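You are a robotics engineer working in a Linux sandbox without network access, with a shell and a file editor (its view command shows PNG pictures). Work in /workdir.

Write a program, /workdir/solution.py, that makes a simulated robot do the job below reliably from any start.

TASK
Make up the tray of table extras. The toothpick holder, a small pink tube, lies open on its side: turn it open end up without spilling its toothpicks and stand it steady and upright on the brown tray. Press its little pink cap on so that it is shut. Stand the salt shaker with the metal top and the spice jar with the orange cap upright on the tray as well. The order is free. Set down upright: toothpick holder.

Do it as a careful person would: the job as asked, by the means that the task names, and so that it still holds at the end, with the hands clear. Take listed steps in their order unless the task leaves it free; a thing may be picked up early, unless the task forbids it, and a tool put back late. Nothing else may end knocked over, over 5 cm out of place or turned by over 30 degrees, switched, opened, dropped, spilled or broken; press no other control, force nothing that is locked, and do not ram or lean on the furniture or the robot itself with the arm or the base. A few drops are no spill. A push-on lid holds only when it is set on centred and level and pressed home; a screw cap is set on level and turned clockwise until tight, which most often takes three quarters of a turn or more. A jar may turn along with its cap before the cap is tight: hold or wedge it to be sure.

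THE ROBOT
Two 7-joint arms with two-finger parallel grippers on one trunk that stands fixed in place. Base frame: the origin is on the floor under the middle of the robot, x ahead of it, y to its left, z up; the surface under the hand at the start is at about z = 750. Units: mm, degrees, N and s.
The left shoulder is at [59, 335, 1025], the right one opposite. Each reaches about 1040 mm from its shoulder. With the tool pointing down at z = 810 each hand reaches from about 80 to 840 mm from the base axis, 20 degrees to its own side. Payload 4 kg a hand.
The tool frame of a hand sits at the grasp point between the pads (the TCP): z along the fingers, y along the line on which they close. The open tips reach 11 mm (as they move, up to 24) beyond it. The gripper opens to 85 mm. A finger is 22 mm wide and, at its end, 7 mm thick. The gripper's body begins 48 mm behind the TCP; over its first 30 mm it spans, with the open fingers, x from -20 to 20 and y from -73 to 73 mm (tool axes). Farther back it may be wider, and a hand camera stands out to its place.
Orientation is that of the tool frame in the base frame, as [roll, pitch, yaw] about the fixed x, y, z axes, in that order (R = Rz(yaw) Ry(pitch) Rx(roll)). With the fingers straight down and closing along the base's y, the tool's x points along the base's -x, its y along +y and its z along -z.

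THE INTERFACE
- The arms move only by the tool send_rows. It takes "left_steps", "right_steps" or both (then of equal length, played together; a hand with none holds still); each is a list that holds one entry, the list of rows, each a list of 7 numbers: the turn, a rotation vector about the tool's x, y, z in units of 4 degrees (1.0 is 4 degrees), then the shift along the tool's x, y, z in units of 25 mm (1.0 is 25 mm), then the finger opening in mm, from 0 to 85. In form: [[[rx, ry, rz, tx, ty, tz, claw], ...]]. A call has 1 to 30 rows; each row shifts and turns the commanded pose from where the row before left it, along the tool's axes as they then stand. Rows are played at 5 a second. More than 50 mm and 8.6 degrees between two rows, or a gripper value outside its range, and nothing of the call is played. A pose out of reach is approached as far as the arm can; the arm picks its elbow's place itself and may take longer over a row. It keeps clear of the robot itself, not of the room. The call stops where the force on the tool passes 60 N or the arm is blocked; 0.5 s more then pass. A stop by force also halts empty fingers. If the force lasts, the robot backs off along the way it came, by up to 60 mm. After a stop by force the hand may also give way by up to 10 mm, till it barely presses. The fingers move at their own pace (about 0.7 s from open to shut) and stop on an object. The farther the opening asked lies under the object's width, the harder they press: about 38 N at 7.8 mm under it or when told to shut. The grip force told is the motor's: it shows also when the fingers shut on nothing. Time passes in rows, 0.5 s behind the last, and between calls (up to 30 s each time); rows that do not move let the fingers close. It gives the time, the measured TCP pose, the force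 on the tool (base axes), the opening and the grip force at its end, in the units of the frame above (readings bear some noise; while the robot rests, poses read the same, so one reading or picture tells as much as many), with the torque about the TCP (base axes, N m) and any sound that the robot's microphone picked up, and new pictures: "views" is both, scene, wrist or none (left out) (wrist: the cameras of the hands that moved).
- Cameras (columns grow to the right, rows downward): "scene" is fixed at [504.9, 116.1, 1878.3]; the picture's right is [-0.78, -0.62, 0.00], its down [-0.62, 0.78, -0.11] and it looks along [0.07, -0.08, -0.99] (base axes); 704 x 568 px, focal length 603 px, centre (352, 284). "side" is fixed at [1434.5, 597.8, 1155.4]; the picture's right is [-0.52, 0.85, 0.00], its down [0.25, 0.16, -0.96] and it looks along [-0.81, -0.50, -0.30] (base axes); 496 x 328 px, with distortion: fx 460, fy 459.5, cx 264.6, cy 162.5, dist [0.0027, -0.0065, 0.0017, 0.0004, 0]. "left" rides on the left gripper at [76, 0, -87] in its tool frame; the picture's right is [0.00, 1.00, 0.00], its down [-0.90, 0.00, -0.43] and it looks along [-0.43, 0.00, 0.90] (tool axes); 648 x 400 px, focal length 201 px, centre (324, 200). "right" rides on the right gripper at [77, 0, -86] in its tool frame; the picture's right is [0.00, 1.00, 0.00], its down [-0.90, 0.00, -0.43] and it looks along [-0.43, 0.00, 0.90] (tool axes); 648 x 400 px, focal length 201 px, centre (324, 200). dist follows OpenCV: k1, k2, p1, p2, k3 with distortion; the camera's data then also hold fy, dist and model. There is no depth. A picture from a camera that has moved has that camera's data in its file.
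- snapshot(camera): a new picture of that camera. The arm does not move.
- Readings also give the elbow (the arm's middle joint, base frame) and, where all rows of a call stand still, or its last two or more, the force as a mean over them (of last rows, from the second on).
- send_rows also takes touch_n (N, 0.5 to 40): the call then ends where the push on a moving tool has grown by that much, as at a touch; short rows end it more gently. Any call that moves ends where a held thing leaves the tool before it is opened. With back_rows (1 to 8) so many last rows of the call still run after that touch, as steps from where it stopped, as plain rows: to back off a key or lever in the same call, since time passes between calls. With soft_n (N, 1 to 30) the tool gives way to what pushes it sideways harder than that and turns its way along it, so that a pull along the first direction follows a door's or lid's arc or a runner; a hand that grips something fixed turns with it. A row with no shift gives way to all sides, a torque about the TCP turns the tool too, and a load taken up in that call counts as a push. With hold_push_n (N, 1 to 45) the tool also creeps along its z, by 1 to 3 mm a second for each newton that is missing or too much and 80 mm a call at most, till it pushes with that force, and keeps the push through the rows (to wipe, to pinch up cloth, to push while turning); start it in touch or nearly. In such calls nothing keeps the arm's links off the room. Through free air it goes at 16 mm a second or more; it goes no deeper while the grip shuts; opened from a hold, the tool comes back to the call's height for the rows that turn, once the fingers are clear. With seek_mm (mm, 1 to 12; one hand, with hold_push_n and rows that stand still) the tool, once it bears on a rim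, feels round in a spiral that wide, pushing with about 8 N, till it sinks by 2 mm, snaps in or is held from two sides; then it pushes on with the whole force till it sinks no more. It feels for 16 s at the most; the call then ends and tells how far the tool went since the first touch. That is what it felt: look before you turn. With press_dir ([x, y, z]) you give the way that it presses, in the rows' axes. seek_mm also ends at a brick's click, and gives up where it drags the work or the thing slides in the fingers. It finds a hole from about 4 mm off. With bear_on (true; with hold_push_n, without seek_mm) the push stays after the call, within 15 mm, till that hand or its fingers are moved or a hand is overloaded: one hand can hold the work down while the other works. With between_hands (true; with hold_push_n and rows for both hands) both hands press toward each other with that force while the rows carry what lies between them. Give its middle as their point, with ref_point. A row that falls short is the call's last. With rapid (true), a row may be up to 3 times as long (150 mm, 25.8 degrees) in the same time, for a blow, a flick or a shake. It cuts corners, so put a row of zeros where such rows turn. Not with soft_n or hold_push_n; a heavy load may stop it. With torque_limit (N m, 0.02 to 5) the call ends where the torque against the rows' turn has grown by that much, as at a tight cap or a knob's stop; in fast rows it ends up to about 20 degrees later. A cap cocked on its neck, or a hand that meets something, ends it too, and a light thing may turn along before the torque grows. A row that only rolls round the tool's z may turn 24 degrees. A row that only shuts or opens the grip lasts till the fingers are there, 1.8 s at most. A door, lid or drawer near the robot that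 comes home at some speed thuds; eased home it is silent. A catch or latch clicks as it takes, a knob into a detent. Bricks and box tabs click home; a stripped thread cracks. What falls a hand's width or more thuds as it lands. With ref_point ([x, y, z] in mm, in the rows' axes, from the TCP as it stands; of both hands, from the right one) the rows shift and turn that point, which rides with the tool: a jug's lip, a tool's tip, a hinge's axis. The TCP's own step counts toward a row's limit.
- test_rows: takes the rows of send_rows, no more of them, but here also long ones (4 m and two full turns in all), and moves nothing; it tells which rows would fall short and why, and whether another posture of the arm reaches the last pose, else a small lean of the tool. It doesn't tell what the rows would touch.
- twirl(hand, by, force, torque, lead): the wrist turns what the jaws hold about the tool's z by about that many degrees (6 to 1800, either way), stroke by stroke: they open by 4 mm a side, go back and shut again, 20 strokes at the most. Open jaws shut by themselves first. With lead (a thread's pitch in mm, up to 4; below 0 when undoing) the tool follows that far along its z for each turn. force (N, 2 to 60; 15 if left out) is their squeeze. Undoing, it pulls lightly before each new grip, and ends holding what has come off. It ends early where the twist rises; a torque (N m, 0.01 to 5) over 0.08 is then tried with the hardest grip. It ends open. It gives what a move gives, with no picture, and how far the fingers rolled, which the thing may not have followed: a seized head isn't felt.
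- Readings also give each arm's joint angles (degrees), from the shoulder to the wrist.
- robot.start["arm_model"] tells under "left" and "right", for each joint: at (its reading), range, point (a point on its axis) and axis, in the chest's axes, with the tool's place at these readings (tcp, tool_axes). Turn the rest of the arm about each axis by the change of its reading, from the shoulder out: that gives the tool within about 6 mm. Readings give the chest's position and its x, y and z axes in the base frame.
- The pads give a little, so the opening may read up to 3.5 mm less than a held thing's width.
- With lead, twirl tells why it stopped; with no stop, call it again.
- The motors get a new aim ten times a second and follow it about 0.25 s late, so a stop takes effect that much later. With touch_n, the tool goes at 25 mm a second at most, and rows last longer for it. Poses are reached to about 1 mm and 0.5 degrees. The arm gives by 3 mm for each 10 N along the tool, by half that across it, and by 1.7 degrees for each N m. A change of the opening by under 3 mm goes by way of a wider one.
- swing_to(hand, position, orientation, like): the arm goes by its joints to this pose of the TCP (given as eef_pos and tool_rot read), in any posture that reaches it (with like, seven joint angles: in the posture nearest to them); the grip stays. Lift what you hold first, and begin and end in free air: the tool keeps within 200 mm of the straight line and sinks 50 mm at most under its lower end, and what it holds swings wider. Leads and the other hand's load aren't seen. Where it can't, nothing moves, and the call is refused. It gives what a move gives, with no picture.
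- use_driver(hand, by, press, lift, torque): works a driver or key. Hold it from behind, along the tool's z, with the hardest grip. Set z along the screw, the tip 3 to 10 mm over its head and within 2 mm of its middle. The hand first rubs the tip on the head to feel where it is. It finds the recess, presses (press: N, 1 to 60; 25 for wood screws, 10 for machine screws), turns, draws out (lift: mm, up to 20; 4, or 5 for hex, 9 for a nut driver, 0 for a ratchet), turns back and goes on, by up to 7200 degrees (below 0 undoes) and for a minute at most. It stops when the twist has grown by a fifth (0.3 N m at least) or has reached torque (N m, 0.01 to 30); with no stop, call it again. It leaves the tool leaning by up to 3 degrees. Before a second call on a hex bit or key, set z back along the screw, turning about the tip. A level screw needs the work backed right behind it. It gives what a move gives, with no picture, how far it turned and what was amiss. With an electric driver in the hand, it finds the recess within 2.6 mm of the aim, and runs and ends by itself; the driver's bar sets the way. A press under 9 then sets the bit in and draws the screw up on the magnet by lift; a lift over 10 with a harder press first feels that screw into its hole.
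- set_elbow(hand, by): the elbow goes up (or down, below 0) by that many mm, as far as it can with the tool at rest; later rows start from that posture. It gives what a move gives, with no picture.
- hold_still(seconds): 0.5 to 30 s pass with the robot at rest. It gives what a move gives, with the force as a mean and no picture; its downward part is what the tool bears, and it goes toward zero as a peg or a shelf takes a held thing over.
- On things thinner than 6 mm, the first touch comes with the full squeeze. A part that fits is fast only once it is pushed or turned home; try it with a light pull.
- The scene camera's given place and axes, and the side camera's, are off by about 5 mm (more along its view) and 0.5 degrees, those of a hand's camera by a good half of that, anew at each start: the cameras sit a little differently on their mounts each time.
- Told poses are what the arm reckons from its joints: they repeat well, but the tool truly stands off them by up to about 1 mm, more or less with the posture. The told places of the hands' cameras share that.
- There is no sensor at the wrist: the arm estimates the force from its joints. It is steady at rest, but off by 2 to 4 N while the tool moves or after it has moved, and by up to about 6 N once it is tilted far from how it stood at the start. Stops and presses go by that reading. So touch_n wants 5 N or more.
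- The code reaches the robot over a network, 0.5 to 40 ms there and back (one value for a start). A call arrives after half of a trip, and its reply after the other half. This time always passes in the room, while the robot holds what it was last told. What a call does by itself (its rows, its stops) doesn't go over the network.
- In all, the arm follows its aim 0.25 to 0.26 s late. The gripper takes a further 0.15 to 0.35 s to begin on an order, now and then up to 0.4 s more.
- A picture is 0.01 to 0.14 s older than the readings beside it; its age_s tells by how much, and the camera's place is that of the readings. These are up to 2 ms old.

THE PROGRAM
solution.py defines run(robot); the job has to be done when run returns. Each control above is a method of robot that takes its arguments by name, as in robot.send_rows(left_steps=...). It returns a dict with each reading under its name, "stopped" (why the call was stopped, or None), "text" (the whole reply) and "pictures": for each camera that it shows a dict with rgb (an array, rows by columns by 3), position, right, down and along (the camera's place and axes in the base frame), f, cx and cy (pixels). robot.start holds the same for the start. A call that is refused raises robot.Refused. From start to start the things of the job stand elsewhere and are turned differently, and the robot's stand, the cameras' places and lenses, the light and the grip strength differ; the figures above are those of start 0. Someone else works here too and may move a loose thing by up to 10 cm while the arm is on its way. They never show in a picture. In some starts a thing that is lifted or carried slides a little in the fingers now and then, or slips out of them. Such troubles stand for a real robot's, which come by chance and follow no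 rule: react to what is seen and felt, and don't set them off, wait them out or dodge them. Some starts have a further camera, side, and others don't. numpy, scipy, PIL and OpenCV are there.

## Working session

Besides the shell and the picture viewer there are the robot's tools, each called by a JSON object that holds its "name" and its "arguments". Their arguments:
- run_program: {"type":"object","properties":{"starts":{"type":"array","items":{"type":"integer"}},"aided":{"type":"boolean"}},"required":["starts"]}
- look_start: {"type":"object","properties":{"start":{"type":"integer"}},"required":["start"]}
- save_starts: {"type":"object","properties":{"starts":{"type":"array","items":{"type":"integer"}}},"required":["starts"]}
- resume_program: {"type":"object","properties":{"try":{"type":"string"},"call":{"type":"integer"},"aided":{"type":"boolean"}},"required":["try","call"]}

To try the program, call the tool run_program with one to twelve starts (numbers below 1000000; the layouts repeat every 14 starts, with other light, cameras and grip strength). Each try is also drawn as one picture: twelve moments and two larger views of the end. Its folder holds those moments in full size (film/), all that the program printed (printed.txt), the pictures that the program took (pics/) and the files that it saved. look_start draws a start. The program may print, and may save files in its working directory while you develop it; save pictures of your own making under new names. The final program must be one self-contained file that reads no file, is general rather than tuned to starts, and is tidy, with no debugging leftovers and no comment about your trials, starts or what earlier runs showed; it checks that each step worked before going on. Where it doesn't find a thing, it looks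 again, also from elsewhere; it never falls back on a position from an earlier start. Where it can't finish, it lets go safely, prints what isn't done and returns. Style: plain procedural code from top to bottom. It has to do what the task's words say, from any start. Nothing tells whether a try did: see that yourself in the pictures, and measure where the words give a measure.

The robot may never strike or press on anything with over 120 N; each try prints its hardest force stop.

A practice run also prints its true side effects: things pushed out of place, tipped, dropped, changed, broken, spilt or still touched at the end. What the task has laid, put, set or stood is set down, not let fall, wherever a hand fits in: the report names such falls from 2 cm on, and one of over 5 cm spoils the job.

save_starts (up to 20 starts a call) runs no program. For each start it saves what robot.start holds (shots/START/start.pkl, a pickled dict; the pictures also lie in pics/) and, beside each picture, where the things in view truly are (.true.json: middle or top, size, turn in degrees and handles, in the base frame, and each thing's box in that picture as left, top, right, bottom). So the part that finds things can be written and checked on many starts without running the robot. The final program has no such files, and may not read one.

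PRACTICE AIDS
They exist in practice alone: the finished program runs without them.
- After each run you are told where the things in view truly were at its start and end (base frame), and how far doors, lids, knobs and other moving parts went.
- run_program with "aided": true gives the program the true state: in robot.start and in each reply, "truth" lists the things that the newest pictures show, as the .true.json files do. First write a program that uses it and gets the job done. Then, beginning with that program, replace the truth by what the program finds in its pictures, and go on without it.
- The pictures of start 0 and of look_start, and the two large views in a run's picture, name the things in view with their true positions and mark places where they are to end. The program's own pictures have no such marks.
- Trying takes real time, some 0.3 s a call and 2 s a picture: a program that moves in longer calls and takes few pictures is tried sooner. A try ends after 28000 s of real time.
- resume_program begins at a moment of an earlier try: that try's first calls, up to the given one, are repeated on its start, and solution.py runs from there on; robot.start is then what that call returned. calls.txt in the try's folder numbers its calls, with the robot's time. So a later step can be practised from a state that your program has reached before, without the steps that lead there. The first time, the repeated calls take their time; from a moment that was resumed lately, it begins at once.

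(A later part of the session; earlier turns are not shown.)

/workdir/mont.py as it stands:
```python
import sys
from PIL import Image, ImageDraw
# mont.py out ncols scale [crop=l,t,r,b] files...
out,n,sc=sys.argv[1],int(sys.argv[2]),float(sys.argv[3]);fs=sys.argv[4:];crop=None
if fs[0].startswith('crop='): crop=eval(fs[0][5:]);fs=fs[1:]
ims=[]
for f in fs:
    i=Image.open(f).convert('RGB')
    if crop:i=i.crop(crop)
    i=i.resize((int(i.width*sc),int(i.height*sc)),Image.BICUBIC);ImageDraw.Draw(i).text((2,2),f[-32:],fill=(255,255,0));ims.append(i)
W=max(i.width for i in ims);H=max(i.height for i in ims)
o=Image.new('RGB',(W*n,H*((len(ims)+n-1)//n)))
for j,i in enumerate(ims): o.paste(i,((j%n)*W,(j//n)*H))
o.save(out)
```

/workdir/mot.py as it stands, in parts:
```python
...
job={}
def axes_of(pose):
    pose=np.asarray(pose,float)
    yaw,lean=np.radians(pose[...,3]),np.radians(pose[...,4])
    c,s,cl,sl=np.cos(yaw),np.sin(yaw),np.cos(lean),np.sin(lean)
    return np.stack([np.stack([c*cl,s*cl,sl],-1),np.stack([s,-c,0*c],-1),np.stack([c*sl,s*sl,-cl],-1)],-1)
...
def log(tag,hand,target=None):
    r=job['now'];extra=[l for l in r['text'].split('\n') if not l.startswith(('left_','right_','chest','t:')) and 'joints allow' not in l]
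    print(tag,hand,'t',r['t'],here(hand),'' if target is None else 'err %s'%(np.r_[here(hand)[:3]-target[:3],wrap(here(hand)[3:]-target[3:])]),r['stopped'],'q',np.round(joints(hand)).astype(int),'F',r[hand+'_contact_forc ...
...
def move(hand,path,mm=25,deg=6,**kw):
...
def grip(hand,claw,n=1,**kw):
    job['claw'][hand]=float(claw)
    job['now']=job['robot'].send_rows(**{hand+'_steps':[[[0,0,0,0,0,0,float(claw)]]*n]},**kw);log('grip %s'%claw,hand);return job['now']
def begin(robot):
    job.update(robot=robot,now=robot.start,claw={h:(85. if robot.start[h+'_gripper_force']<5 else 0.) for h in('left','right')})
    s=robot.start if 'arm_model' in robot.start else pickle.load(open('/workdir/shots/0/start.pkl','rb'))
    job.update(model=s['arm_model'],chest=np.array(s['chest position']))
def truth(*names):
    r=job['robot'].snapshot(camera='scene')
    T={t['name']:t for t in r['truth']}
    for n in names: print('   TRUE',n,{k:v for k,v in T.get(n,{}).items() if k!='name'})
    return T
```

```bash
cd /workdir; R=runs/004_start0; head -18 $R/printed.txt | cut -c1-210; ls $R/pics | grep right.png | tr '\n' ' '; python3 mont.py v/m.png 4 1.3 "crop=(174,110,474,350)" $(ls $R/pics/*right.png | tail -n +2)
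```

```text
swing left t 9.6 [ 330.1  560.1 1100.2   60.    -0.1] err [ 0.1  0.1  0.2  0.  -0.1] None q [-58   7 -20  90   2  84 -22] F [1.0, -1.2, 1.3] w 85.3 0.1 []
grip 50 right t 10.9 [ 523.9 -143.7  991.5 -179.9    0. ]  None q [ -2  34 -40  78  22  76 141] F [0.8, -0.2, 0.7] w 50.5 0.1 []
swing right t 18.4 [ 479.3 -160.7  879.6   45.2   -0. ] err [ 0.3  0.3 -0.4  0.2  0. ] None q [  4  33 -26  99  18  52   8] F [0.8, -1.0, 1.8] w 50.5 0.0 []
move right t 19.5 [ 478.2 -161.4  820.2   44.7   -0.1] err [-0.8 -0.4  0.2 -0.3 -0.1] None q [  6  38 -24 103  22  44   4] F [3.6, -0.2, 0.5] w 50.5 0.1 []
move right t 21.0 [ 479.1 -160.4  778.3   45.3   -0.1] err [ 0.1  0.6  0.3  0.3 -0.1] None q [  8  43 -21 104  24  38   2] F [0.9, -0.6, 0.0] w 50.5 0.1 []
grip 0 right t 22.4 [ 479.2 -160.6  778.1   45.3   -0.1]  None q [  8  43 -21 104  24  38   2] F [1.4, -0.8, -0.2] w 28.9 37.8 []
move right t 23.9 [ 479.4 -161.4  820.3   44.8   -0.1] err [ 0.4 -0.4  0.3 -0.2 -0.1] None q [  6  38 -24 102  21  44   4] F [0.1, 0.7, 1.2] w 28.9 37.9 []
   TRUE toothpick holder {'centre': [479.0, -162.0, 806.0], 'size': [29.0, 29.0, 62.0], 'yaw': -67.0, 'tilt': 89, 'foot_top_z': [791.0, 822.0]}
move right t 27.7 [539.9 100.5 821.1 -48.    0.1] err [-0.1  0.5  1.1  0.   0.1] None q [ 43  57   3  56  -3  67 -88] F [0.9, -0.3, 1.5] w 28.1 37.9 []
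move right t 28.9 [540.   99.7 792.6 -48.    0. ] err [ 0.  -0.3  0.6  0.   0. ] None q [ 43  59   3  57  -3  64 -88] F [0.7, 0.7, 2.1] w 28.1 38.0 []
move right t 31.2 [540.2 100.3 781.7 -48.    0.2] err [0.2 0.3 1.7 0.  0.2] None q [ 43  60   3  57  -3  63 -88] F [1.5, -1.3, 4.2] w 28.1 37.6 []
   TRUE toothpick holder {'centre': [540.0, 100.0, 769.0], 'size': [29.0, 29.0, 62.0], 'yaw': -140.0, 'tilt': 90, 'foot_top_z': [752.0, 787.0]}
grip 50 right t 32.6 [540.3 100.  779.8 -48.   -0.3]  None q [ 43  60   3  57  -3  62 -88] F [1.4, 0.4, 0.2] w 50.0 0.1 []
   TRUE toothpick holder {'centre': [537.0, 98.0, 769.0], 'size': [29.0, 29.0, 62.0], 'yaw': 40.0, 'tilt': 90, 'foot_top_z': [753.0, 784.0]}
move right t 35.4 [508.2  135.3  818.   -47.96  45.3 ] err [-0.35  0.37  0.    0.04  0.3 ] None q [  71   74   24   38   20   86 -113] F [0.6, -0.3, 0.3] w 50.0 0.0 []
move right t 36.9 [531.8 108.1 782.4 -48.1  44.8] err [-0.17 -0.82 -0.6  -0.1  -0.2 ] None q [  69   74   24   44   20   78 -114] F [-0.3, 0.8, 2.7] w 50.0 0.0 []
grip 0 right t 38.8 [531.6 108.2 782.4 -48.1  44.7]  None q [  69   74   24   44   20   78 -114] F [-0.1, 0.7, 2.9] w 28.9 37.5 []
move right t 42.9 [533.1  108.8  812.4  -47.85 -44.7 ] err [ 1.13 -0.12  0.4   0.15  0.3 ] None q [ 18  72 -20  45 -24  79 -67] F [1.6, 0.1, 0.3] w 28.9 37.1 []
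000_right.png 006_right.png 007_right.png 008_right.png 009_right.png 012_right.png 014_right.png 017_right.png 019_right.png 020_right.png 021_right.png 022_right.png 024_right.png 026_right.png 028_right.png 031_right.png 033_right.png 
```

View /workdir/v/m.png

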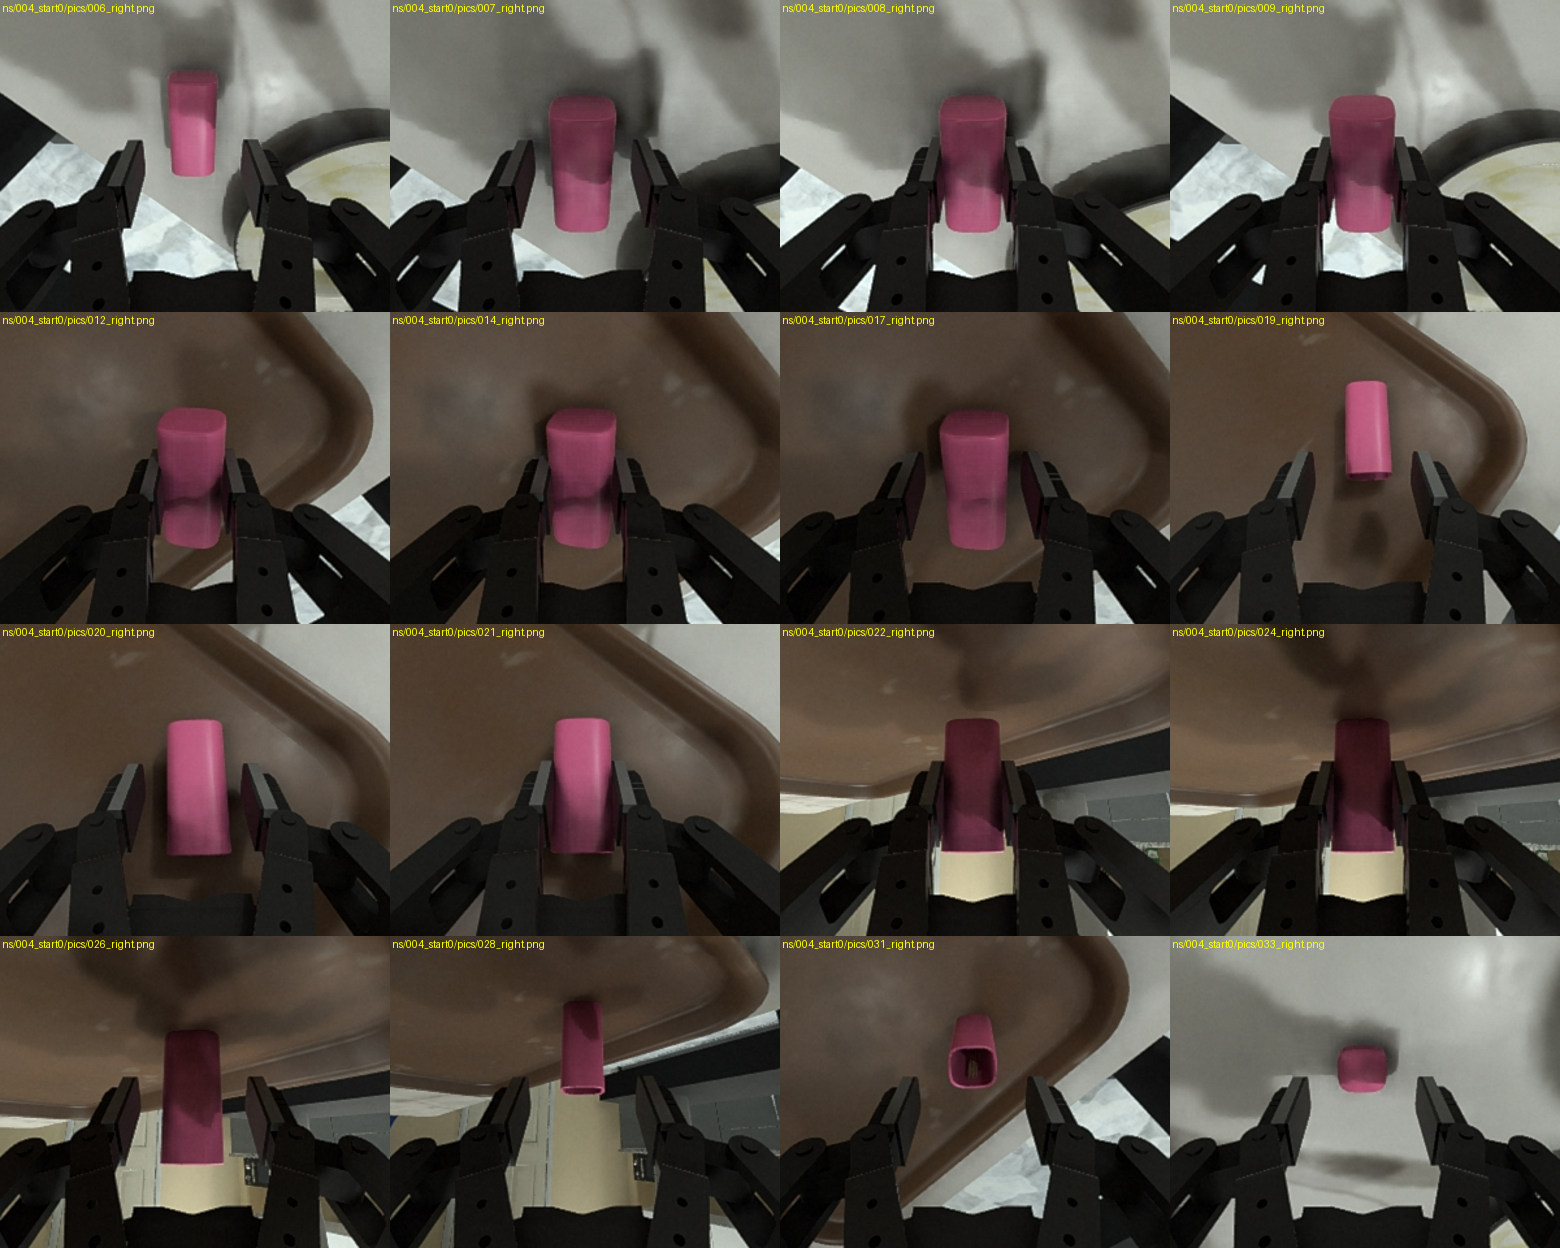

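```bash
cd /workdir; sed -i 's/r\[hand+._gripper_force.\],extra)/r[hand+"_gripper_force"],[e[:150] for e in extra if e!=r["stopped"]])/; s/,r\[.stopped.\],.q.,/,str(r["stopped"])[:60],"q",/' mot.py; cat > e3.py <<'E'
def run(robot):
    begin(robot);h='right'
    grip(h,29)
    move(h,[600,-140,785,0,0]);move(h,[600,-140,768,0,0],mm=1,touch_n=5)
    move(h,[600,-140,800,0,0]);grip(h,0);move(h,[600,-140,785,0,0]);move(h,[600,-140,768,0,0],mm=1,touch_n=5)
    move(h,[600,-140,800,0,0]);grip(h,45)
    move(h,[660,-140,800,0,0],views='wrist');move(h,[660,-140,779,0,0],mm=10,views='wrist');grip(h,0,views='wrist')
    move(h,[660,-140,850,0,0],views='wrist');truth('holder cap')
    move(h,[600,-80,900,0,-50],views='wrist')
    move(h,[523,119,860,-46,0],views='wrist');truth('holder cap','toothpick holder')
    move(h,[523,119,850,-46,0],mm=5,views='wrist');truth('holder cap','toothpick holder')
    move(h,[523,119,830,-46,0],mm=1,touch_n=6,views='wrist');truth('holder cap','toothpick holder')
    job['now']=robot.send_rows(right_steps=[[[0,0,0,0,0,0,0]]*8],hold_push_n=20,views='wrist');log('push',h);truth('holder cap','toothpick holder')
    grip(h,50,views='wrist');truth('holder cap','toothpick holder')
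    move(h,[523,119,870,-46,0],views='wrist');grip(h,0)
    move(h,[523,119,852,-46,0]);move(h,[523,119,835,-46,0],mm=1,touch_n=6)
    job['now']=robot.send_rows(right_steps=[[[0,0,0,0,0,0,0]]*8],hold_push_n=30,views='wrist');log('push',h);truth('holder cap','toothpick holder')
    move(h,[523,119,870,-46,0],views='wrist');truth('holder cap','toothpick holder')
E
cat mot.py e3.py > solution.py
```

```text
(no output)
```

{"name": "resume_program", "arguments": {"try": "004_start0", "call": 29, "aided": true}}

```text
start 0: the program ran to its end; ended at 100 s after 33 calls; force stops 0; side effects: pick holder/cap is still touched; picture: runs/005_start0/film.png
truly, at the start (base frame, mm): toothpick holder middle [479.0, -161.0, 764.0], turned -45.0 degrees; canteen tray middle [606.0, 224.0, 761.0], turned 90.0 degrees; salt shaker middle [888.0, -100.0, 794.0], turned -84.0 degrees; spice jar middle [1013.0, 260.0, 800.0], turned 6.0 degrees; holder cap middle [660.0, -140.0, 755.0], turned -90.0 degrees; curry plate middle [496.0, -317.0, 764.0], turned -50.0 degrees; jug lid middle [682.0, -402.0, 970.0], turned 28.0 degrees; water jug middle [660.0, -414.0, 859.0], turned 28.0 degrees; chicken scrap middle [830.0, -232.0, 765.0], turned -117.0 degrees; chicken bone middle [845.0, -239.0, 766.0], turned -142.0 degrees; chicken scrap middle [851.0, -259.0, 767.0], turned -70.0 degrees; flatbread piece middle [865.0, -242.0, 758.0]; chicken scrap middle [872.0, -245.0, 765.0], turned -105.0 degrees; yoghurt plate middle [496.0, -505.0, 764.0], turned -15.0 degrees; tumbler middle [730.0, 495.0, 796.0], turned -90.0 degrees; bread plate middle [875.0, -255.0, 764.0], turned -80.0 degrees
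truly, at the end (base frame, mm): toothpick holder middle [526.0, 121.0, 786.0], turned 134.0 degrees; canteen tray middle [606.0, 224.0, 761.0], turned 90.0 degrees; salt shaker middle [888.0, -100.0, 794.0], turned -84.0 degrees; spice jar middle [1013.0, 260.0, 800.0], turned 6.0 degrees; holder cap middle [525.0, 118.0, 819.0], turned -136.0 degrees; tumbler middle [730.0, 495.0, 796.0], turned -90.0 degrees; curry plate middle [496.0, -317.0, 764.0], turned -50.0 degrees
.0, 11.0], 'yaw': -136.0, 'tilt': 0, 'foot_top_z': [814.0, 825.0]}
   TRUE toothpick holder {'centre': [524.0, 119.0, 785.0], 'size': [29.0, 29.0, 62.0], 'yaw': 135.0, 'tilt': 0, 'foot_top_z': [754.0, 816.0]}
push right t 89.5 [525.5 121.  842.  -45.9   0.2]  None q [ 44  56   1  54  -1  70 -89] F [-0.4, -2.5, 20.9] w 28.9 37.9 ['heard: snap']
   TRUE holder cap {'centre': [526.0, 120.0, 818.0], 'size': [29.0, 29.0, 11.0], 'yaw': -136.0, 'tilt': 1, 'foot_top_z': [813.0, 824.0]}
   TRUE toothpick holder {'centre': [525.0, 120.0, 785.0], 'size': [29.0, 29.0, 62.0], 'yaw': 135.0, 'tilt': 1, 'foot_top_z': [753.0, 816.0]}
grip 50 right t 91.2 [525.9 120.8 841.5 -45.9   0.1]  None q [ 44  56   1  54  -1  69 -89] F [0.3, 0.7, 0.2] w 49.7 0.1 []
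   TRUE holder cap {'centre': [527.0, 121.0, 819.0], 'size': [29.0, 29.0, 11.0], 'yaw': -136.0, 'tilt': 0, 'foot_top_z': [813.0, 824.0]}
   TRUE toothpick holder {'centre': [527.0, 121.0, 785.0], 'size': [29.0, 29.0, 62.0], 'yaw': 135.0, 'tilt': 0, 'foot_top_z': [754.0, 816.0]}
move right t 92.2 [520.8 116.6 855.9 -45.9  -0. ] err [ -2.2  -2.4 -14.1   0.1   0. ] None q [ 44  56   1  52  -1  73 -89] F [1.1, 0.1, 0.6] w 49.7 0.1 []
grip 0 right t 93.5 [521.6 117.1 856.4 -45.9   0. ]  None q [ 44  56   1  52  -1  73 -89] F [2.5, -1.1, 1.2] w 0.0 30.5 []
move right t 94.2 [521.9 119.  851.2 -45.9   0.1] err [-1.1  0.  -0.8  0.1  0.1] None q [ 45  55   1  54  -1  71 -89] F [1.8, -0.4, 1.0] w 0.0 30.3 []
move right t 96.7 [522.9 119.5 847.9 -45.9   0.1] err [-0.1  0.5 12.9  0.1  0.1] stopped in row 10 (right hand): the force on the tool change q [ 45  56   1  54  -1  71 -89] F [2.7, -0.3, 3.3] w 0.0 31.0 []
push right t 98.8 [525.7 122.3 847.4 -46.   -0. ]  None q [ 45  56   2  54  -1  69 -89] F [-1.8, -4.2, 29.5] w 0.0 27.6 []
   TRUE holder cap {'centre': [530.0, 125.0, 818.0], 'size': [29.0, 29.0, 11.0], 'yaw': -136.0, 'tilt': 2, 'foot_top_z': [812.0, 824.0]}
   TRUE toothpick holder {'centre': [529.0, 124.0, 785.0], 'size': [29.0, 29.0, 62.0], 'yaw': 135.0, 'tilt': 3, 'foot_top_z': [753.0, 816.0]}
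move right t 99.6 [520.6 116.4 848.5 -46.   -0.2] err [ -2.4  -2.6 -21.5   0.   -0.2] None q [ 44  56   2  53  -2  72 -89] F [1.8, -0.9, 2.6] w 0.0 30.5 []
   TRUE holder cap {'centre': [525.0, 118.0, 819.0], 'size': [29.0, 29.0, 11.0], 'yaw': -136.0, 'tilt': 5, 'foot_top_z': [813.0, 826.0]}
   TRUE toothpick holder {'centre': [526.0, 121.0, 786.0], 'size': [29.0, 29.0, 62.0], 'yaw': 134.0, 'tilt': 5, 'foot_top_z': [754.0, 818.0]}
```

```bash
cd /workdir; R=runs/005_start0; head -26 $R/printed.txt | cut -c1-230;  python3 mont.py v/m.png 4 2.6 "crop=(249,170,399,290)" $(ls $R/pics/*right.png | tail -n +2)
```

```text
grip 29 right t 59.1 [ 660.5 -140.7  800.2   -0.2    0.1]  None q [ 13  57 -10  61  10  62 -23] F [0.1, -0.2, 2.9] w 28.9 0.1 []
move right t 60.4 [ 600.2 -140.3  785.5   -0.2    0.2] err [ 0.2 -0.3  0.5 -0.2  0.2] None q [ 14  51 -10  78  10  52 -27] F [1.5, -0.6, 0.5] w 28.9 0.1 []
move right t 64.0 [ 599.8 -139.7  773.6    0.1   -0.2] err [-0.2  0.3  5.6  0.1 -0.2] stopped in row 15 (right hand): the force on the tool change q [ 14  53 -10  77  10  51 -26] F [1.8, -0.2, 2.3] w 28.9 0.1 []
move right t 65.0 [ 600.2 -139.8  799.7    0.1   -0.1] err [ 0.2  0.2 -0.3  0.1 -0.1] None q [ 14  50 -10  76  10  54 -26] F [0.6, -1.3, 0.9] w 28.9 0.0 []
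grip 0 right t 66.3 [ 600.5 -140.1  799.9    0.1   -0.1]  None q [ 14  50 -10  76  10  54 -26] F [0.7, -0.6, 0.7] w 0.0 30.9 []
move right t 67.0 [ 599.8 -139.9  785.4    0.1   -0.1] err [-0.2  0.1  0.4  0.1 -0.1] None q [ 14  52 -10  77  10  52 -26] F [0.1, -2.4, 0.6] w 0.0 30.9 []
move right t 70.6 [ 600.2 -140.4  773.9    0.1    0.2] err [ 0.2 -0.4  5.9  0.1  0.2] stopped in row 15 (right hand): the force on the tool change q [ 14  52 -10  78  10  50 -26] F [0.5, -1.4, 1.7] w 0.0 30.6 []
move right t 71.6 [ 598.7 -139.4  800.1   -0.4    0.5] err [-1.3  0.6  0.1 -0.4  0.5] None q [ 14  50 -10  78  10  53 -27] F [1.2, -0.4, 0.1] w 0.0 30.1 []
grip 45 right t 73.3 [ 599.2 -139.6  800.2   -0.4    0.2]  None q [ 14  50 -10  77   9  53 -26] F [0.5, -1.4, -0.5] w 44.3 0.1 []
move right t 74.6 [ 660.4 -140.1  799.6    0.1   -0.2] err [ 0.4 -0.1 -0.4  0.1 -0.2] None q [ 13  58 -10  60   9  63 -23] F [0.5, -0.9, 1.1] w 44.3 0.0 []
move right t 75.7 [ 660.5 -139.7  779.2    0.1    0.2] err [0.5 0.3 0.2 0.1 0.2] None q [ 13  59  -9  62   9  60 -23] F [1.8, -0.6, 2.0] w 44.3 0.0 []
grip 0 right t 76.9 [ 659.9 -140.1  779.2    0.1    0.1]  None q [ 13  59  -9  62   9  60 -23] F [-0.5, -1.8, 1.6] w 28.9 37.6 []
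move right t 78.2 [ 659.9 -139.4  850.2    0.1    0.1] err [-0.1  0.6  0.2  0.1  0.1] None q [ 13  54 -10  58   8  68 -22] F [0.3, -0.9, 0.4] w 28.9 38.1 []
   TRUE holder cap {'centre': [660.0, -140.0, 826.0], 'size': [29.0, 29.0, 11.0], 'yaw': -90.0, 'tilt': 0, 'foot_top_z': [821.0, 832.0]}
move right t 80.0 [ 632.2  -113.3   871.5    -0.02  -22.1 ] err [ 32.2  -33.3  -28.5   -0.02  27.9 ] None q [ 17  78 -11   5   3 119 -20] F [0.3, -0.4, 1.6] w 28.9 37.7 ['right hand out of reach, approached as far as the arm can: 
move right t 83.0 [523.1 119.1 859.7 -46.2  -0.1] err [ 0.1  0.1 -0.3 -0.2 -0.1] None q [ 44  55   1  53  -1  72 -90] F [1.1, 0.1, 0.9] w 28.9 38.3 []
   TRUE holder cap {'centre': [523.0, 119.0, 836.0], 'size': [29.0, 29.0, 11.0], 'yaw': -136.0, 'tilt': 0, 'foot_top_z': [831.0, 841.0]}
   TRUE toothpick holder {'centre': [523.0, 119.0, 785.0], 'size': [29.0, 29.0, 62.0], 'yaw': 134.0, 'tilt': 0, 'foot_top_z': [754.0, 816.0]}
move right t 84.0 [523.  118.6 850.  -46.2  -0.1] err [ 0.  -0.4  0.  -0.2 -0.1] None q [ 44  56   1  54  -1  71 -90] F [1.1, -0.3, 1.6] w 28.9 38.2 []
   TRUE holder cap {'centre': [523.0, 118.0, 826.0], 'size': [29.0, 29.0, 11.0], 'yaw': -136.0, 'tilt': 0, 'foot_top_z': [821.0, 832.0]}
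   TRUE toothpick holder {'centre': [523.0, 119.0, 785.0], 'size': [29.0, 29.0, 62.0], 'yaw': 134.0, 'tilt': 0, 'foot_top_z': [754.0, 816.0]}
move right t 87.4 [524.  119.4 843.7 -45.9   0.2] err [ 1.   0.4 13.7  0.1  0.2] stopped in row 14 (right hand): the force on the tool change q [ 44  56   1  54  -1  70 -89] F [1.1, -0.1, 1.3] w 28.9 38.2 []
   TRUE holder cap {'centre': [524.0, 119.0, 820.0], 'size': [29.0, 29.0, 11.0], 'yaw': -136.0, 'tilt': 0, 'foot_top_z': [814.0, 825.0]}
   TRUE toothpick holder {'centre': [524.0, 119.0, 785.0], 'size': [29.0, 29.0, 62.0], 'yaw': 135.0, 'tilt': 0, 'foot_top_z': [754.0, 816.0]}
push right t 89.5 [525.5 121.  842.  -45.9   0.2]  None q [ 44  56   1  54  -1  70 -89] F [-0.4, -2.5, 20.9] w 28.9 37.9 ['heard: snap']
   TRUE holder cap {'centre': [526.0, 120.0, 818.0], 'size': [29.0, 29.0, 11.0], 'yaw': -136.0, 'tilt': 1, 'foot_top_z': [813.0, 824.0]}
```

View /workdir/v/m.png

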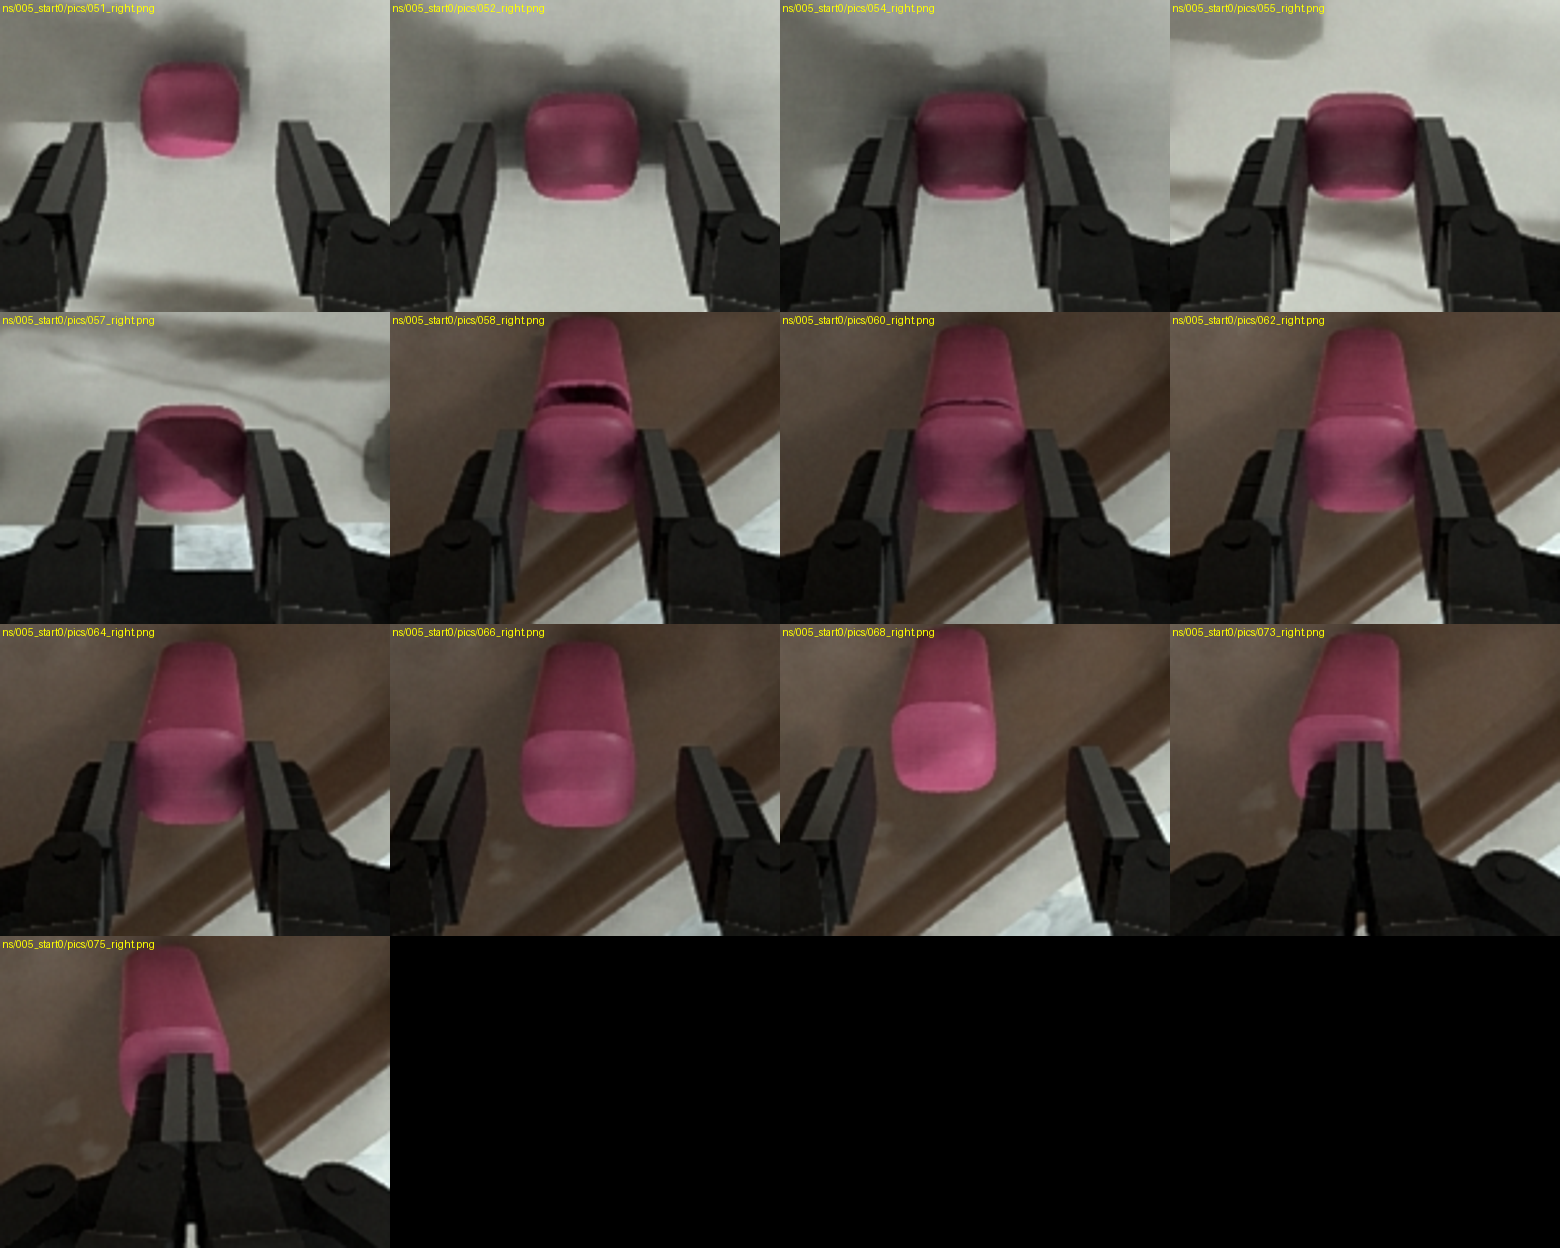

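```bash
cd /workdir; sed -n '30,50p' runs/005_start0/calls.txt | tr '\n' ';'; cat > e4.py <<'E'
def run(robot):
    begin(robot);h='right'
    for dx,dy,dyaw in ((5,0,0),(4,0,0),(3,0,0),(2,0,0),(1,0,0),(0,0,0)):
        T=truth('toothpick holder','holder cap');c=np.array(T['toothpick holder']['centre'][:2])
        y=-46+dyaw;R=axes_of([0,0,0,y,0]);p=c+R[:2,0]*dx+R[:2,1]*dy
        print('=== trial',dx,dy,dyaw)
        move(h,[*p,853,y,0],mm=5);move(h,[*p,850,y,0],mm=5)
        r=move(h,[*p,820,y,0],mm=1,touch_n=15,views='wrist');truth('toothpick holder','holder cap')
        if 'snap' in r['text']:break
        move(h,[*p,860,y,0],mm=5)
    grip(h,50);move(h,[*p,880,y,0],views='wrist');truth('toothpick holder','holder cap')
E
cat mot.py e4.py > solution.py
```

```text
30 59.1 s send_rows;31 60.4 s send_rows;32 64.0 s send_rows;33 65.0 s send_rows;34 66.3 s send_rows;35 67.0 s send_rows;36 70.6 s send_rows;37 71.6 s send_rows;38 73.3 s send_rows;39 74.6 s send_rows;40 75.7 s send_rows;41 76.9 s send_rows;42 78.2 s send_rows;43 78.2 s snapshot;44 80.0 s send_rows;45 83.0 s send_rows;46 83.0 s snapshot;47 84.0 s send_rows;48 84.0 s snapshot;49 87.4 s send_rows;50 87.4 s snapshot;
```

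{"name": "resume_program", "arguments": {"try": "005_start0", "call": 45, "aided": true}}

```text
start 0: the program ran to its end; ended at 120 s after 32 calls; force stops 0; side effects: none; picture: runs/006_start0/film.png
truly, at the start (base frame, mm): toothpick holder middle [479.0, -161.0, 764.0], turned -45.0 degrees; canteen tray middle [606.0, 224.0, 761.0], turned 90.0 degrees; salt shaker middle [888.0, -100.0, 794.0], turned -84.0 degrees; spice jar middle [1013.0, 260.0, 800.0], turned 6.0 degrees; holder cap middle [660.0, -140.0, 755.0], turned -90.0 degrees; curry plate middle [496.0, -317.0, 764.0], turned -50.0 degrees; jug lid middle [682.0, -402.0, 970.0], turned 28.0 degrees; water jug middle [660.0, -414.0, 859.0], turned 28.0 degrees; chicken scrap middle [830.0, -232.0, 765.0], turned -117.0 degrees; chicken bone middle [845.0, -239.0, 766.0], turned -142.0 degrees; chicken scrap middle [851.0, -259.0, 767.0], turned -70.0 degrees; flatbread piece middle [865.0, -242.0, 758.0]; chicken scrap middle [872.0, -245.0, 765.0], turned -105.0 degrees; yoghurt plate middle [496.0, -505.0, 764.0], turned -15.0 degrees; tumbler middle [730.0, 495.0, 796.0], turned -90.0 degrees; bread plate middle [875.0, -255.0, 764.0], turned -80.0 degrees
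truly, at the end (base frame, mm): toothpick holder middle [523.0, 118.0, 785.0], turned 134.0 degrees; canteen tray middle [606.0, 224.0, 761.0], turned 90.0 degrees; salt shaker middle [888.0, -100.0, 794.0], turned -84.0 degrees; spice jar middle [1013.0, 260.0, 800.0], turned 6.0 degrees; holder cap middle [523.0, 118.0, 819.0], turned -136.0 degrees; tumbler middle [730.0, 495.0, 796.0], turned -90.0 degrees
.9 37.9 []
move right t 106.5 [522.6 116.5 850.1 -45.9  -0.2] err [ 0.21 -1.06  0.1   0.1  -0.2 ] None q [ 44  56   2  54  -2  71 -89] F [0.5, -0.6, 1.3] w 28.9 37.7 []
move right t 110.6 [523.3  118.1  844.9  -45.89   0.6 ] err [ 0.91  0.54 24.9   0.11  0.6 ] stopped in row 18 (right hand): the force on the tool change q [ 45  56   2  55  -1  69 -89] F [1.0, -0.7, 2.2] w 28.9 38.1 []
   TRUE toothpick holder {'centre': [522.0, 119.0, 785.0], 'size': [29.0, 29.0, 62.0], 'yaw': 134.0, 'tilt': 1, 'foot_top_z': [754.0, 816.0]}
   TRUE holder cap {'centre': [525.0, 117.0, 821.0], 'size': [29.0, 29.0, 11.0], 'yaw': -136.0, 'tilt': 1, 'foot_top_z': [815.0, 827.0]}
move right t 112.0 [521.7 117.  859.  -45.9  -0.1] err [-0.69 -0.56 -1.    0.1  -0.1 ] None q [ 45  55   2  52  -2  73 -89] F [1.1, -0.3, 0.9] w 28.9 37.9 []
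   TRUE toothpick holder {'centre': [521.0, 119.0, 785.0], 'size': [29.0, 29.0, 62.0], 'yaw': 134.0, 'tilt': 0, 'foot_top_z': [754.0, 816.0]}
   TRUE holder cap {'centre': [522.0, 116.0, 835.0], 'size': [29.0, 29.0, 11.0], 'yaw': -136.0, 'tilt': 1, 'foot_top_z': [830.0, 841.0]}
=== trial 1 0 0
move right t 113.0 [522.  118.  853.4 -46.4  -0.5] err [ 0.31 -0.28  0.4  -0.4  -0.5 ] None q [ 44  55   2  54  -2  70 -89] F [0.5, -1.4, 0.4] w 28.9 38.0 []
move right t 113.7 [521.3 118.6 849.3 -45.6   0.3] err [-0.39  0.32 -0.7   0.4   0.3 ] None q [ 45  56   2  53  -1  71 -89] F [0.6, 0.0, 1.8] w 28.9 38.2 []
move right t 118.1 [521.4 119.  842.4 -45.9   0.2] err [-0.29  0.72 22.4   0.1   0.2 ] stopped in row 19 (right hand): the force on the tool change q [ 45  56   2  55  -2  69 -89] F [1.6, 0.2, 3.7] w 28.9 38.2 ['heard: snap']
   TRUE toothpick holder {'centre': [523.0, 118.0, 785.0], 'size': [29.0, 29.0, 62.0], 'yaw': 134.0, 'tilt': 0, 'foot_top_z': [754.0, 816.0]}
   TRUE holder cap {'centre': [523.0, 118.0, 819.0], 'size': [29.0, 29.0, 11.0], 'yaw': -136.0, 'tilt': 0, 'foot_top_z': [813.0, 824.0]}
grip 50 right t 119.3 [521.2 118.5 841.4 -45.9   0.2]  None q [ 45  56   2  55  -2  69 -89] F [1.9, -0.7, 0.4] w 49.7 0.1 []
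move right t 120.4 [522.7 118.1 880.4 -45.9   0.1] err [ 1.01 -0.18  0.4   0.1   0.1 ] None q [ 45  54   2  51  -2  75 -89] F [0.9, 0.0, 1.3] w 49.7 0.0 []
   TRUE toothpick holder {'centre': [523.0, 118.0, 785.0], 'size': [29.0, 29.0, 62.0], 'yaw': 134.0, 'tilt': 0, 'foot_top_z': [754.0, 816.0]}
   TRUE holder cap {'centre': [523.0, 118.0, 819.0], 'size': [29.0, 29.0, 11.0], 'yaw': -136.0, 'tilt': 0, 'foot_top_z': [813.0, 824.0]}
```

```bash
cd /workdir; cat > pr.sh <<'E'
#!/bin/bash
# compact print of the newest (or given) run
R=${1:-$(ls -d runs/* | tail -1)}
sed -E "s/'size': \[[^]]*\], //; s/ q \[[^]]*\]//; s/'//g; s/ +/ /g; s/toothpick //; s/foot_top_z/z/; s/the force on the tool change/F/" $R/printed.txt | cut -c1-${2:-200}
E
chmod +x pr.sh; ./pr.sh
```

```text
 TRUE holder {centre: [523.0, 119.0, 785.0], yaw: 134.0, tilt: 0, z: [754.0, 816.0]}
 TRUE holder cap {centre: [524.0, 119.0, 837.0], yaw: -136.0, tilt: 0, z: [832.0, 842.0]}
=== trial 5 0 0
move right t 84.0 [526.7 114.8 852. -46.3 -0.1] err [ 0.23 -0.6 -1. -0.3 -0.1 ] None F [1.3, 0.1, 1.4] w 28.9 37.7 []
move right t 84.7 [526. 115.8 849.9 -45.8 0.4] err [-0.47 0.4 -0.1 0.2 0.4 ] None F [1.1, -1.8, 1.6] w 28.9 38.0 []
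move right t 88.6 [526.8 116. 845.1 -46.3 0.1] err [ 0.33 0.6 25.1 -0.3 0.1 ] stopped in row 17 (right hand): F F [1.3, 0.5, 1.7] w 28.9 38.0 []
 TRUE holder {centre: [523.0, 119.0, 785.0], yaw: 134.0, tilt: 1, z: [754.0, 816.0]}
 TRUE holder cap {centre: [527.0, 116.0, 821.0], yaw: -136.0, tilt: 0, z: [816.0, 827.0]}
move right t 89.8 [526. 115.1 859.6 -45.8 0.1] err [-0.47 -0.3 -0.4 0.2 0.1 ] None F [0.8, -0.2, -0.1] w 28.9 38.2 []
 TRUE holder {centre: [522.0, 120.0, 785.0], yaw: 134.0, tilt: 0, z: [754.0, 816.0]}
 TRUE holder cap {centre: [526.0, 115.0, 836.0], yaw: -136.0, tilt: 0, z: [830.0, 841.0]}
=== trial 4 0 0
move right t 90.8 [524.6 117.5 853. -45.8 0.1] err [-0.18 0.38 0. 0.2 0.1 ] None F [0.1, -0.7, 0.4] w 28.9 38.2 []
move right t 91.5 [524.6 117.6 849.4 -46.3 -0.4] err [-0.18 0.48 -0.6 -0.3 -0.4 ] None F [1.0, -1.4, 2.1] w 28.9 37.4 []
move right t 96.1 [527.4 118.2 844.7 -46.3 0.2] err [ 2.62 1.08 24.7 -0.3 0.2 ] stopped in row 20 (right hand): F F [1.4, -1.0, 4.1] w 28.9 38.1 []
 TRUE holder {centre: [524.0, 120.0, 785.0], yaw: 134.0, tilt: 3, z: [754.0, 817.0]}
 TRUE holder cap {centre: [528.0, 118.0, 821.0], yaw: -136.0, tilt: 2, z: [815.0, 827.0]}
move right t 97.5 [525. 117.4 859. -46.3 0.2] err [ 0.22 0.28 -1. -0.3 0.2 ] None F [0.5, -1.1, 0.6] w 28.9 37.7 []
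 TRUE holder {centre: [522.0, 120.0, 785.0], yaw: 134.0, tilt: 0, z: [754.0, 816.0]}
 TRUE holder cap {centre: [525.0, 117.0, 835.0], yaw: -136.0, tilt: 2, z: [829.0, 841.0]}
=== trial 3 0 0
move right t 98.5 [524.2 117.8 853.2 -45.9 -0.4] err [ 0.12 -0.04 0.2 0.1 -0.4 ] None F [2.0, -0.5, 0.9] w 28.9 38.1 []
move right t 99.2 [524.3 118.2 849.6 -45.8 0.1] err [ 0.22 0.36 -0.4 0.2 0.1 ] None F [2.1, -1.6, -0.6] w 28.9 37.5 []
move right t 103.4 [525.2 118.7 844.8 -45.8 0.4] err [ 1.12 0.86 24.8 0.2 0.4 ] stopped in row 18 (right hand): F F [0.6, -0.5, 3.1] w 28.9 37.9 []
 TRUE holder {centre: [522.0, 120.0, 785.0], yaw: 134.0, tilt: 1, z: [754.0, 817.0]}
 TRUE holder cap {centre: [526.0, 118.0, 821.0], yaw: -136.0, tilt: 2, z: [815.0, 827.0]}
move right t 104.8 [523.7 117.2 859.5 -46.4 -0.2] err [-0.38 -0.64 -0.5 -0.4 -0.2 ] None F [0.9, -0.9, 1.0] w 28.9 37.7 []
 TRUE holder {centre: [521.0, 119.0, 785.0], yaw: 134.0, tilt: 0, z: [754.0, 816.0]}
 TRUE holder cap {centre: [524.0, 117.0, 836.0], yaw: -136.0, tilt: 2, z: [830.0, 842.0]}
=== trial 2 0 0
move right t 105.8 [521.4 117.7 852.5 -45.8 -0.2] err [-0.99 0.14 -0.5 0.2 -0.2 ] None F [1.0, -0.6, 1.4] w 28.9 37.9 []
move right t 106.5 [522.6 116.5 850.1 -45.9 -0.2] err [ 0.21 -1.06 0.1 0.1 -0.2 ] None F [0.5, -0.6, 1.3] w 28.9 37.7 []
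move right t 110.6 [523.3 118.1 844.9 -45.89 0.6 ] err [ 0.91 0.54 24.9 0.11 0.6 ] stopped in row 18 (right hand): F F [1.0, -0.7, 2.2] w 28.9 38.1 []
 TRUE holder {centre: [522.0, 119.0, 785.0], yaw: 134.0, tilt: 1, z: [754.0, 816.0]}
 TRUE holder cap {centre: [525.0, 117.0, 821.0], yaw: -136.0, tilt: 1, z: [815.0, 827.0]}
move right t 112.0 [521.7 117. 859. -45.9 -0.1] err [-0.69 -0.56 -1. 0.1 -0.1 ] None F [1.1, -0.3, 0.9] w 28.9 37.9 []
 TRUE holder {centre: [521.0, 119.0, 785.0], yaw: 134.0, tilt: 0, z: [754.0, 816.0]}
 TRUE holder cap {centre: [522.0, 116.0, 835.0], yaw: -136.0, tilt: 1, z: [830.0, 841.0]}
=== trial 1 0 0
move right t 113.0 [522. 118. 853.4 -46.4 -0.5] err [ 0.31 -0.28 0.4 -0.4 -0.5 ] None F [0.5, -1.4, 0.4] w 28.9 38.0 []
move right t 113.7 [521.3 118.6 849.3 -45.6 0.3] err [-0.39 0.32 -0.7 0.4 0.3 ] None F [0.6, 0.0, 1.8] w 28.9 38.2 []
move right t 118.1 [521.4 119. 842.4 -45.9 0.2] err [-0.29 0.72 22.4 0.1 0.2 ] stopped in row 19 (right hand): F F [1.6, 0.2, 3.7] w 28.9 38.2 [heard: snap]
 TRUE holder {centre: [523.0, 118.0, 785.0], yaw: 134.0, tilt: 0, z: [754.0, 816.0]}
 TRUE holder cap {centre: [523.0, 118.0, 819.0], yaw: -136.0, tilt: 0, z: [813.0, 824.0]}
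grip 50 right t 119.3 [521.2 118.5 841.4 -45.9 0.2] None F [1.9, -0.7, 0.4] w 49.7 0.1 []
move right t 120.4 [522.7 118.1 880.4 -45.9 0.1] err [ 1.01 -0.18 0.4 0.1 0.1 ] None F [0.9, 0.0, 1.3] w 49.7 0.0 []
 TRUE holder {centre: [523.0, 118.0, 785.0], yaw: 134.0, tilt: 0, z: [754.0, 816.0]}
 TRUE holder cap {centre: [523.0, 118.0, 819.0], yaw: -136.0, tilt: 0, z: [813.0, 824.0]}
```

{"name": "save_starts", "arguments": {"starts": [20,21,22,23,24,25,26,27,28,29,30,31,32,33,34,35,36,37,38,39]}}

```text
shots/20: start.pkl, pics/000_scene.true.json, pics/000_right.true.json, pics/000_left.true.json, pics/000_side.true.json
shots/21: start.pkl, pics/000_scene.true.json, pics/000_right.true.json, pics/000_left.true.json, pics/000_side.true.json
shots/22: start.pkl, pics/000_scene.true.json, pics/000_right.true.json, pics/000_left.true.json, pics/000_side.true.json
shots/23: start.pkl, pics/000_scene.true.json, pics/000_right.true.json, pics/000_left.true.json, pics/000_side.true.json
shots/24: start.pkl, pics/000_scene.true.json, pics/000_right.true.json, pics/000_left.true.json, pics/000_side.true.json
shots/25: start.pkl, pics/000_scene.true.json, pics/000_right.true.json, pics/000_left.true.json, pics/000_side.true.json
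shots/26: start.pkl, pics/000_scene.true.json, pics/000_right.true.json, pics/000_left.true.json, pics/000_side.true.json
shots/27: start.pkl, pics/000_scene.true.json, pics/000_right.true.json, pics/000_left.true.json, pics/000_side.true.json
shots/28: start.pkl, pics/000_scene.true.json, pics/000_right.true.json, pics/000_left.true.json, pics/000_side.true.json
shots/29: start.pkl, pics/000_scene.true.json, pics/000_right.true.json, pics/000_left.true.json, pics/000_side.true.json
shots/30: start.pkl, pics/000_scene.true.json, pics/000_right.true.json, pics/000_left.true.json, pics/000_side.true.json
shots/31: start.pkl, pics/000_scene.true.json, pics/000_right.true.json, pics/000_left.true.json, pics/000_side.true.json
shots/32: start.pkl, pics/000_scene.true.json, pics/000_right.true.json, pics/000_left.true.json, pics/000_side.true.json
shots/33: start.pkl, pics/000_scene.true.json, pics/000_right.true.json, pics/000_left.true.json, pics/000_side.true.json
shots/34: start.pkl, pics/000_scene.true.json, pics/000_right.true.json, pics/000_left.true.json, pics/000_side.true.json
shots/35: start.pkl, pics/000_scene.true.json, pics/000_right.true.json, pics/000_left.true.json, pics/000_side.true.json
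shots/36: start.pkl, pics/000_scene.true.json, pics/000_right.true.json, pics/000_left.true.json, pics/000_side.true.json
shots/37: start.pkl, pics/000_scene.true.json, pics/000_right.true.json, pics/000_left.true.json, pics/000_side.true.json
shots/38: start.pkl, pics/000_scene.true.json, pics/000_right.true.json, pics/000_left.true.json, pics/000_side.true.json
shots/39: start.pkl, pics/000_scene.true.json, pics/000_right.true.json, pics/000_left.true.json, pics/000_side.true.json
```

{"name": "save_starts", "arguments": {"starts": [40,41,42,43,44,45,46,47,48,49,50,51,52,53,54,55,63,68,77,82]}}

```text
shots/40: start.pkl, pics/000_scene.true.json, pics/000_right.true.json, pics/000_left.true.json, pics/000_side.true.json
shots/41: start.pkl, pics/000_scene.true.json, pics/000_right.true.json, pics/000_left.true.json, pics/000_side.true.json
shots/42: start.pkl, pics/000_scene.true.json, pics/000_right.true.json, pics/000_left.true.json, pics/000_side.true.json
shots/43: start.pkl, pics/000_scene.true.json, pics/000_right.true.json, pics/000_left.true.json, pics/000_side.true.json
shots/44: start.pkl, pics/000_scene.true.json, pics/000_right.true.json, pics/000_left.true.json, pics/000_side.true.json
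shots/45: start.pkl, pics/000_scene.true.json, pics/000_right.true.json, pics/000_left.true.json, pics/000_side.true.json
shots/46: start.pkl, pics/000_scene.true.json, pics/000_right.true.json, pics/000_left.true.json, pics/000_side.true.json
shots/47: start.pkl, pics/000_scene.true.json, pics/000_right.true.json, pics/000_left.true.json, pics/000_side.true.json
shots/48: start.pkl, pics/000_scene.true.json, pics/000_right.true.json, pics/000_left.true.json, pics/000_side.true.json
shots/49: start.pkl, pics/000_scene.true.json, pics/000_right.true.json, pics/000_left.true.json, pics/000_side.true.json
shots/50: start.pkl, pics/000_scene.true.json, pics/000_right.true.json, pics/000_left.true.json, pics/000_side.true.json
shots/51: start.pkl, pics/000_scene.true.json, pics/000_right.true.json, pics/000_left.true.json, pics/000_side.true.json
shots/52: start.pkl, pics/000_scene.true.json, pics/000_right.true.json, pics/000_left.true.json, pics/000_side.true.json
shots/53: start.pkl, pics/000_scene.true.json, pics/000_right.true.json, pics/000_left.true.json, pics/000_side.true.json
shots/54: start.pkl, pics/000_scene.true.json, pics/000_right.true.json, pics/000_left.true.json, pics/000_side.true.json
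shots/55: start.pkl, pics/000_scene.true.json, pics/000_right.true.json, pics/000_left.true.json, pics/000_side.true.json
shots/63: start.pkl, pics/000_scene.true.json, pics/000_right.true.json, pics/000_left.true.json, pics/000_side.true.json
shots/68: start.pkl, pics/000_scene.true.json, pics/000_right.true.json, pics/000_left.true.json, pics/000_side.true.json
shots/77: start.pkl, pics/000_scene.true.json, pics/000_right.true.json, pics/000_left.true.json, pics/000_side.true.json
shots/82: start.pkl, pics/000_scene.true.json, pics/000_right.true.json, pics/000_left.true.json, pics/000_side.true.json
```

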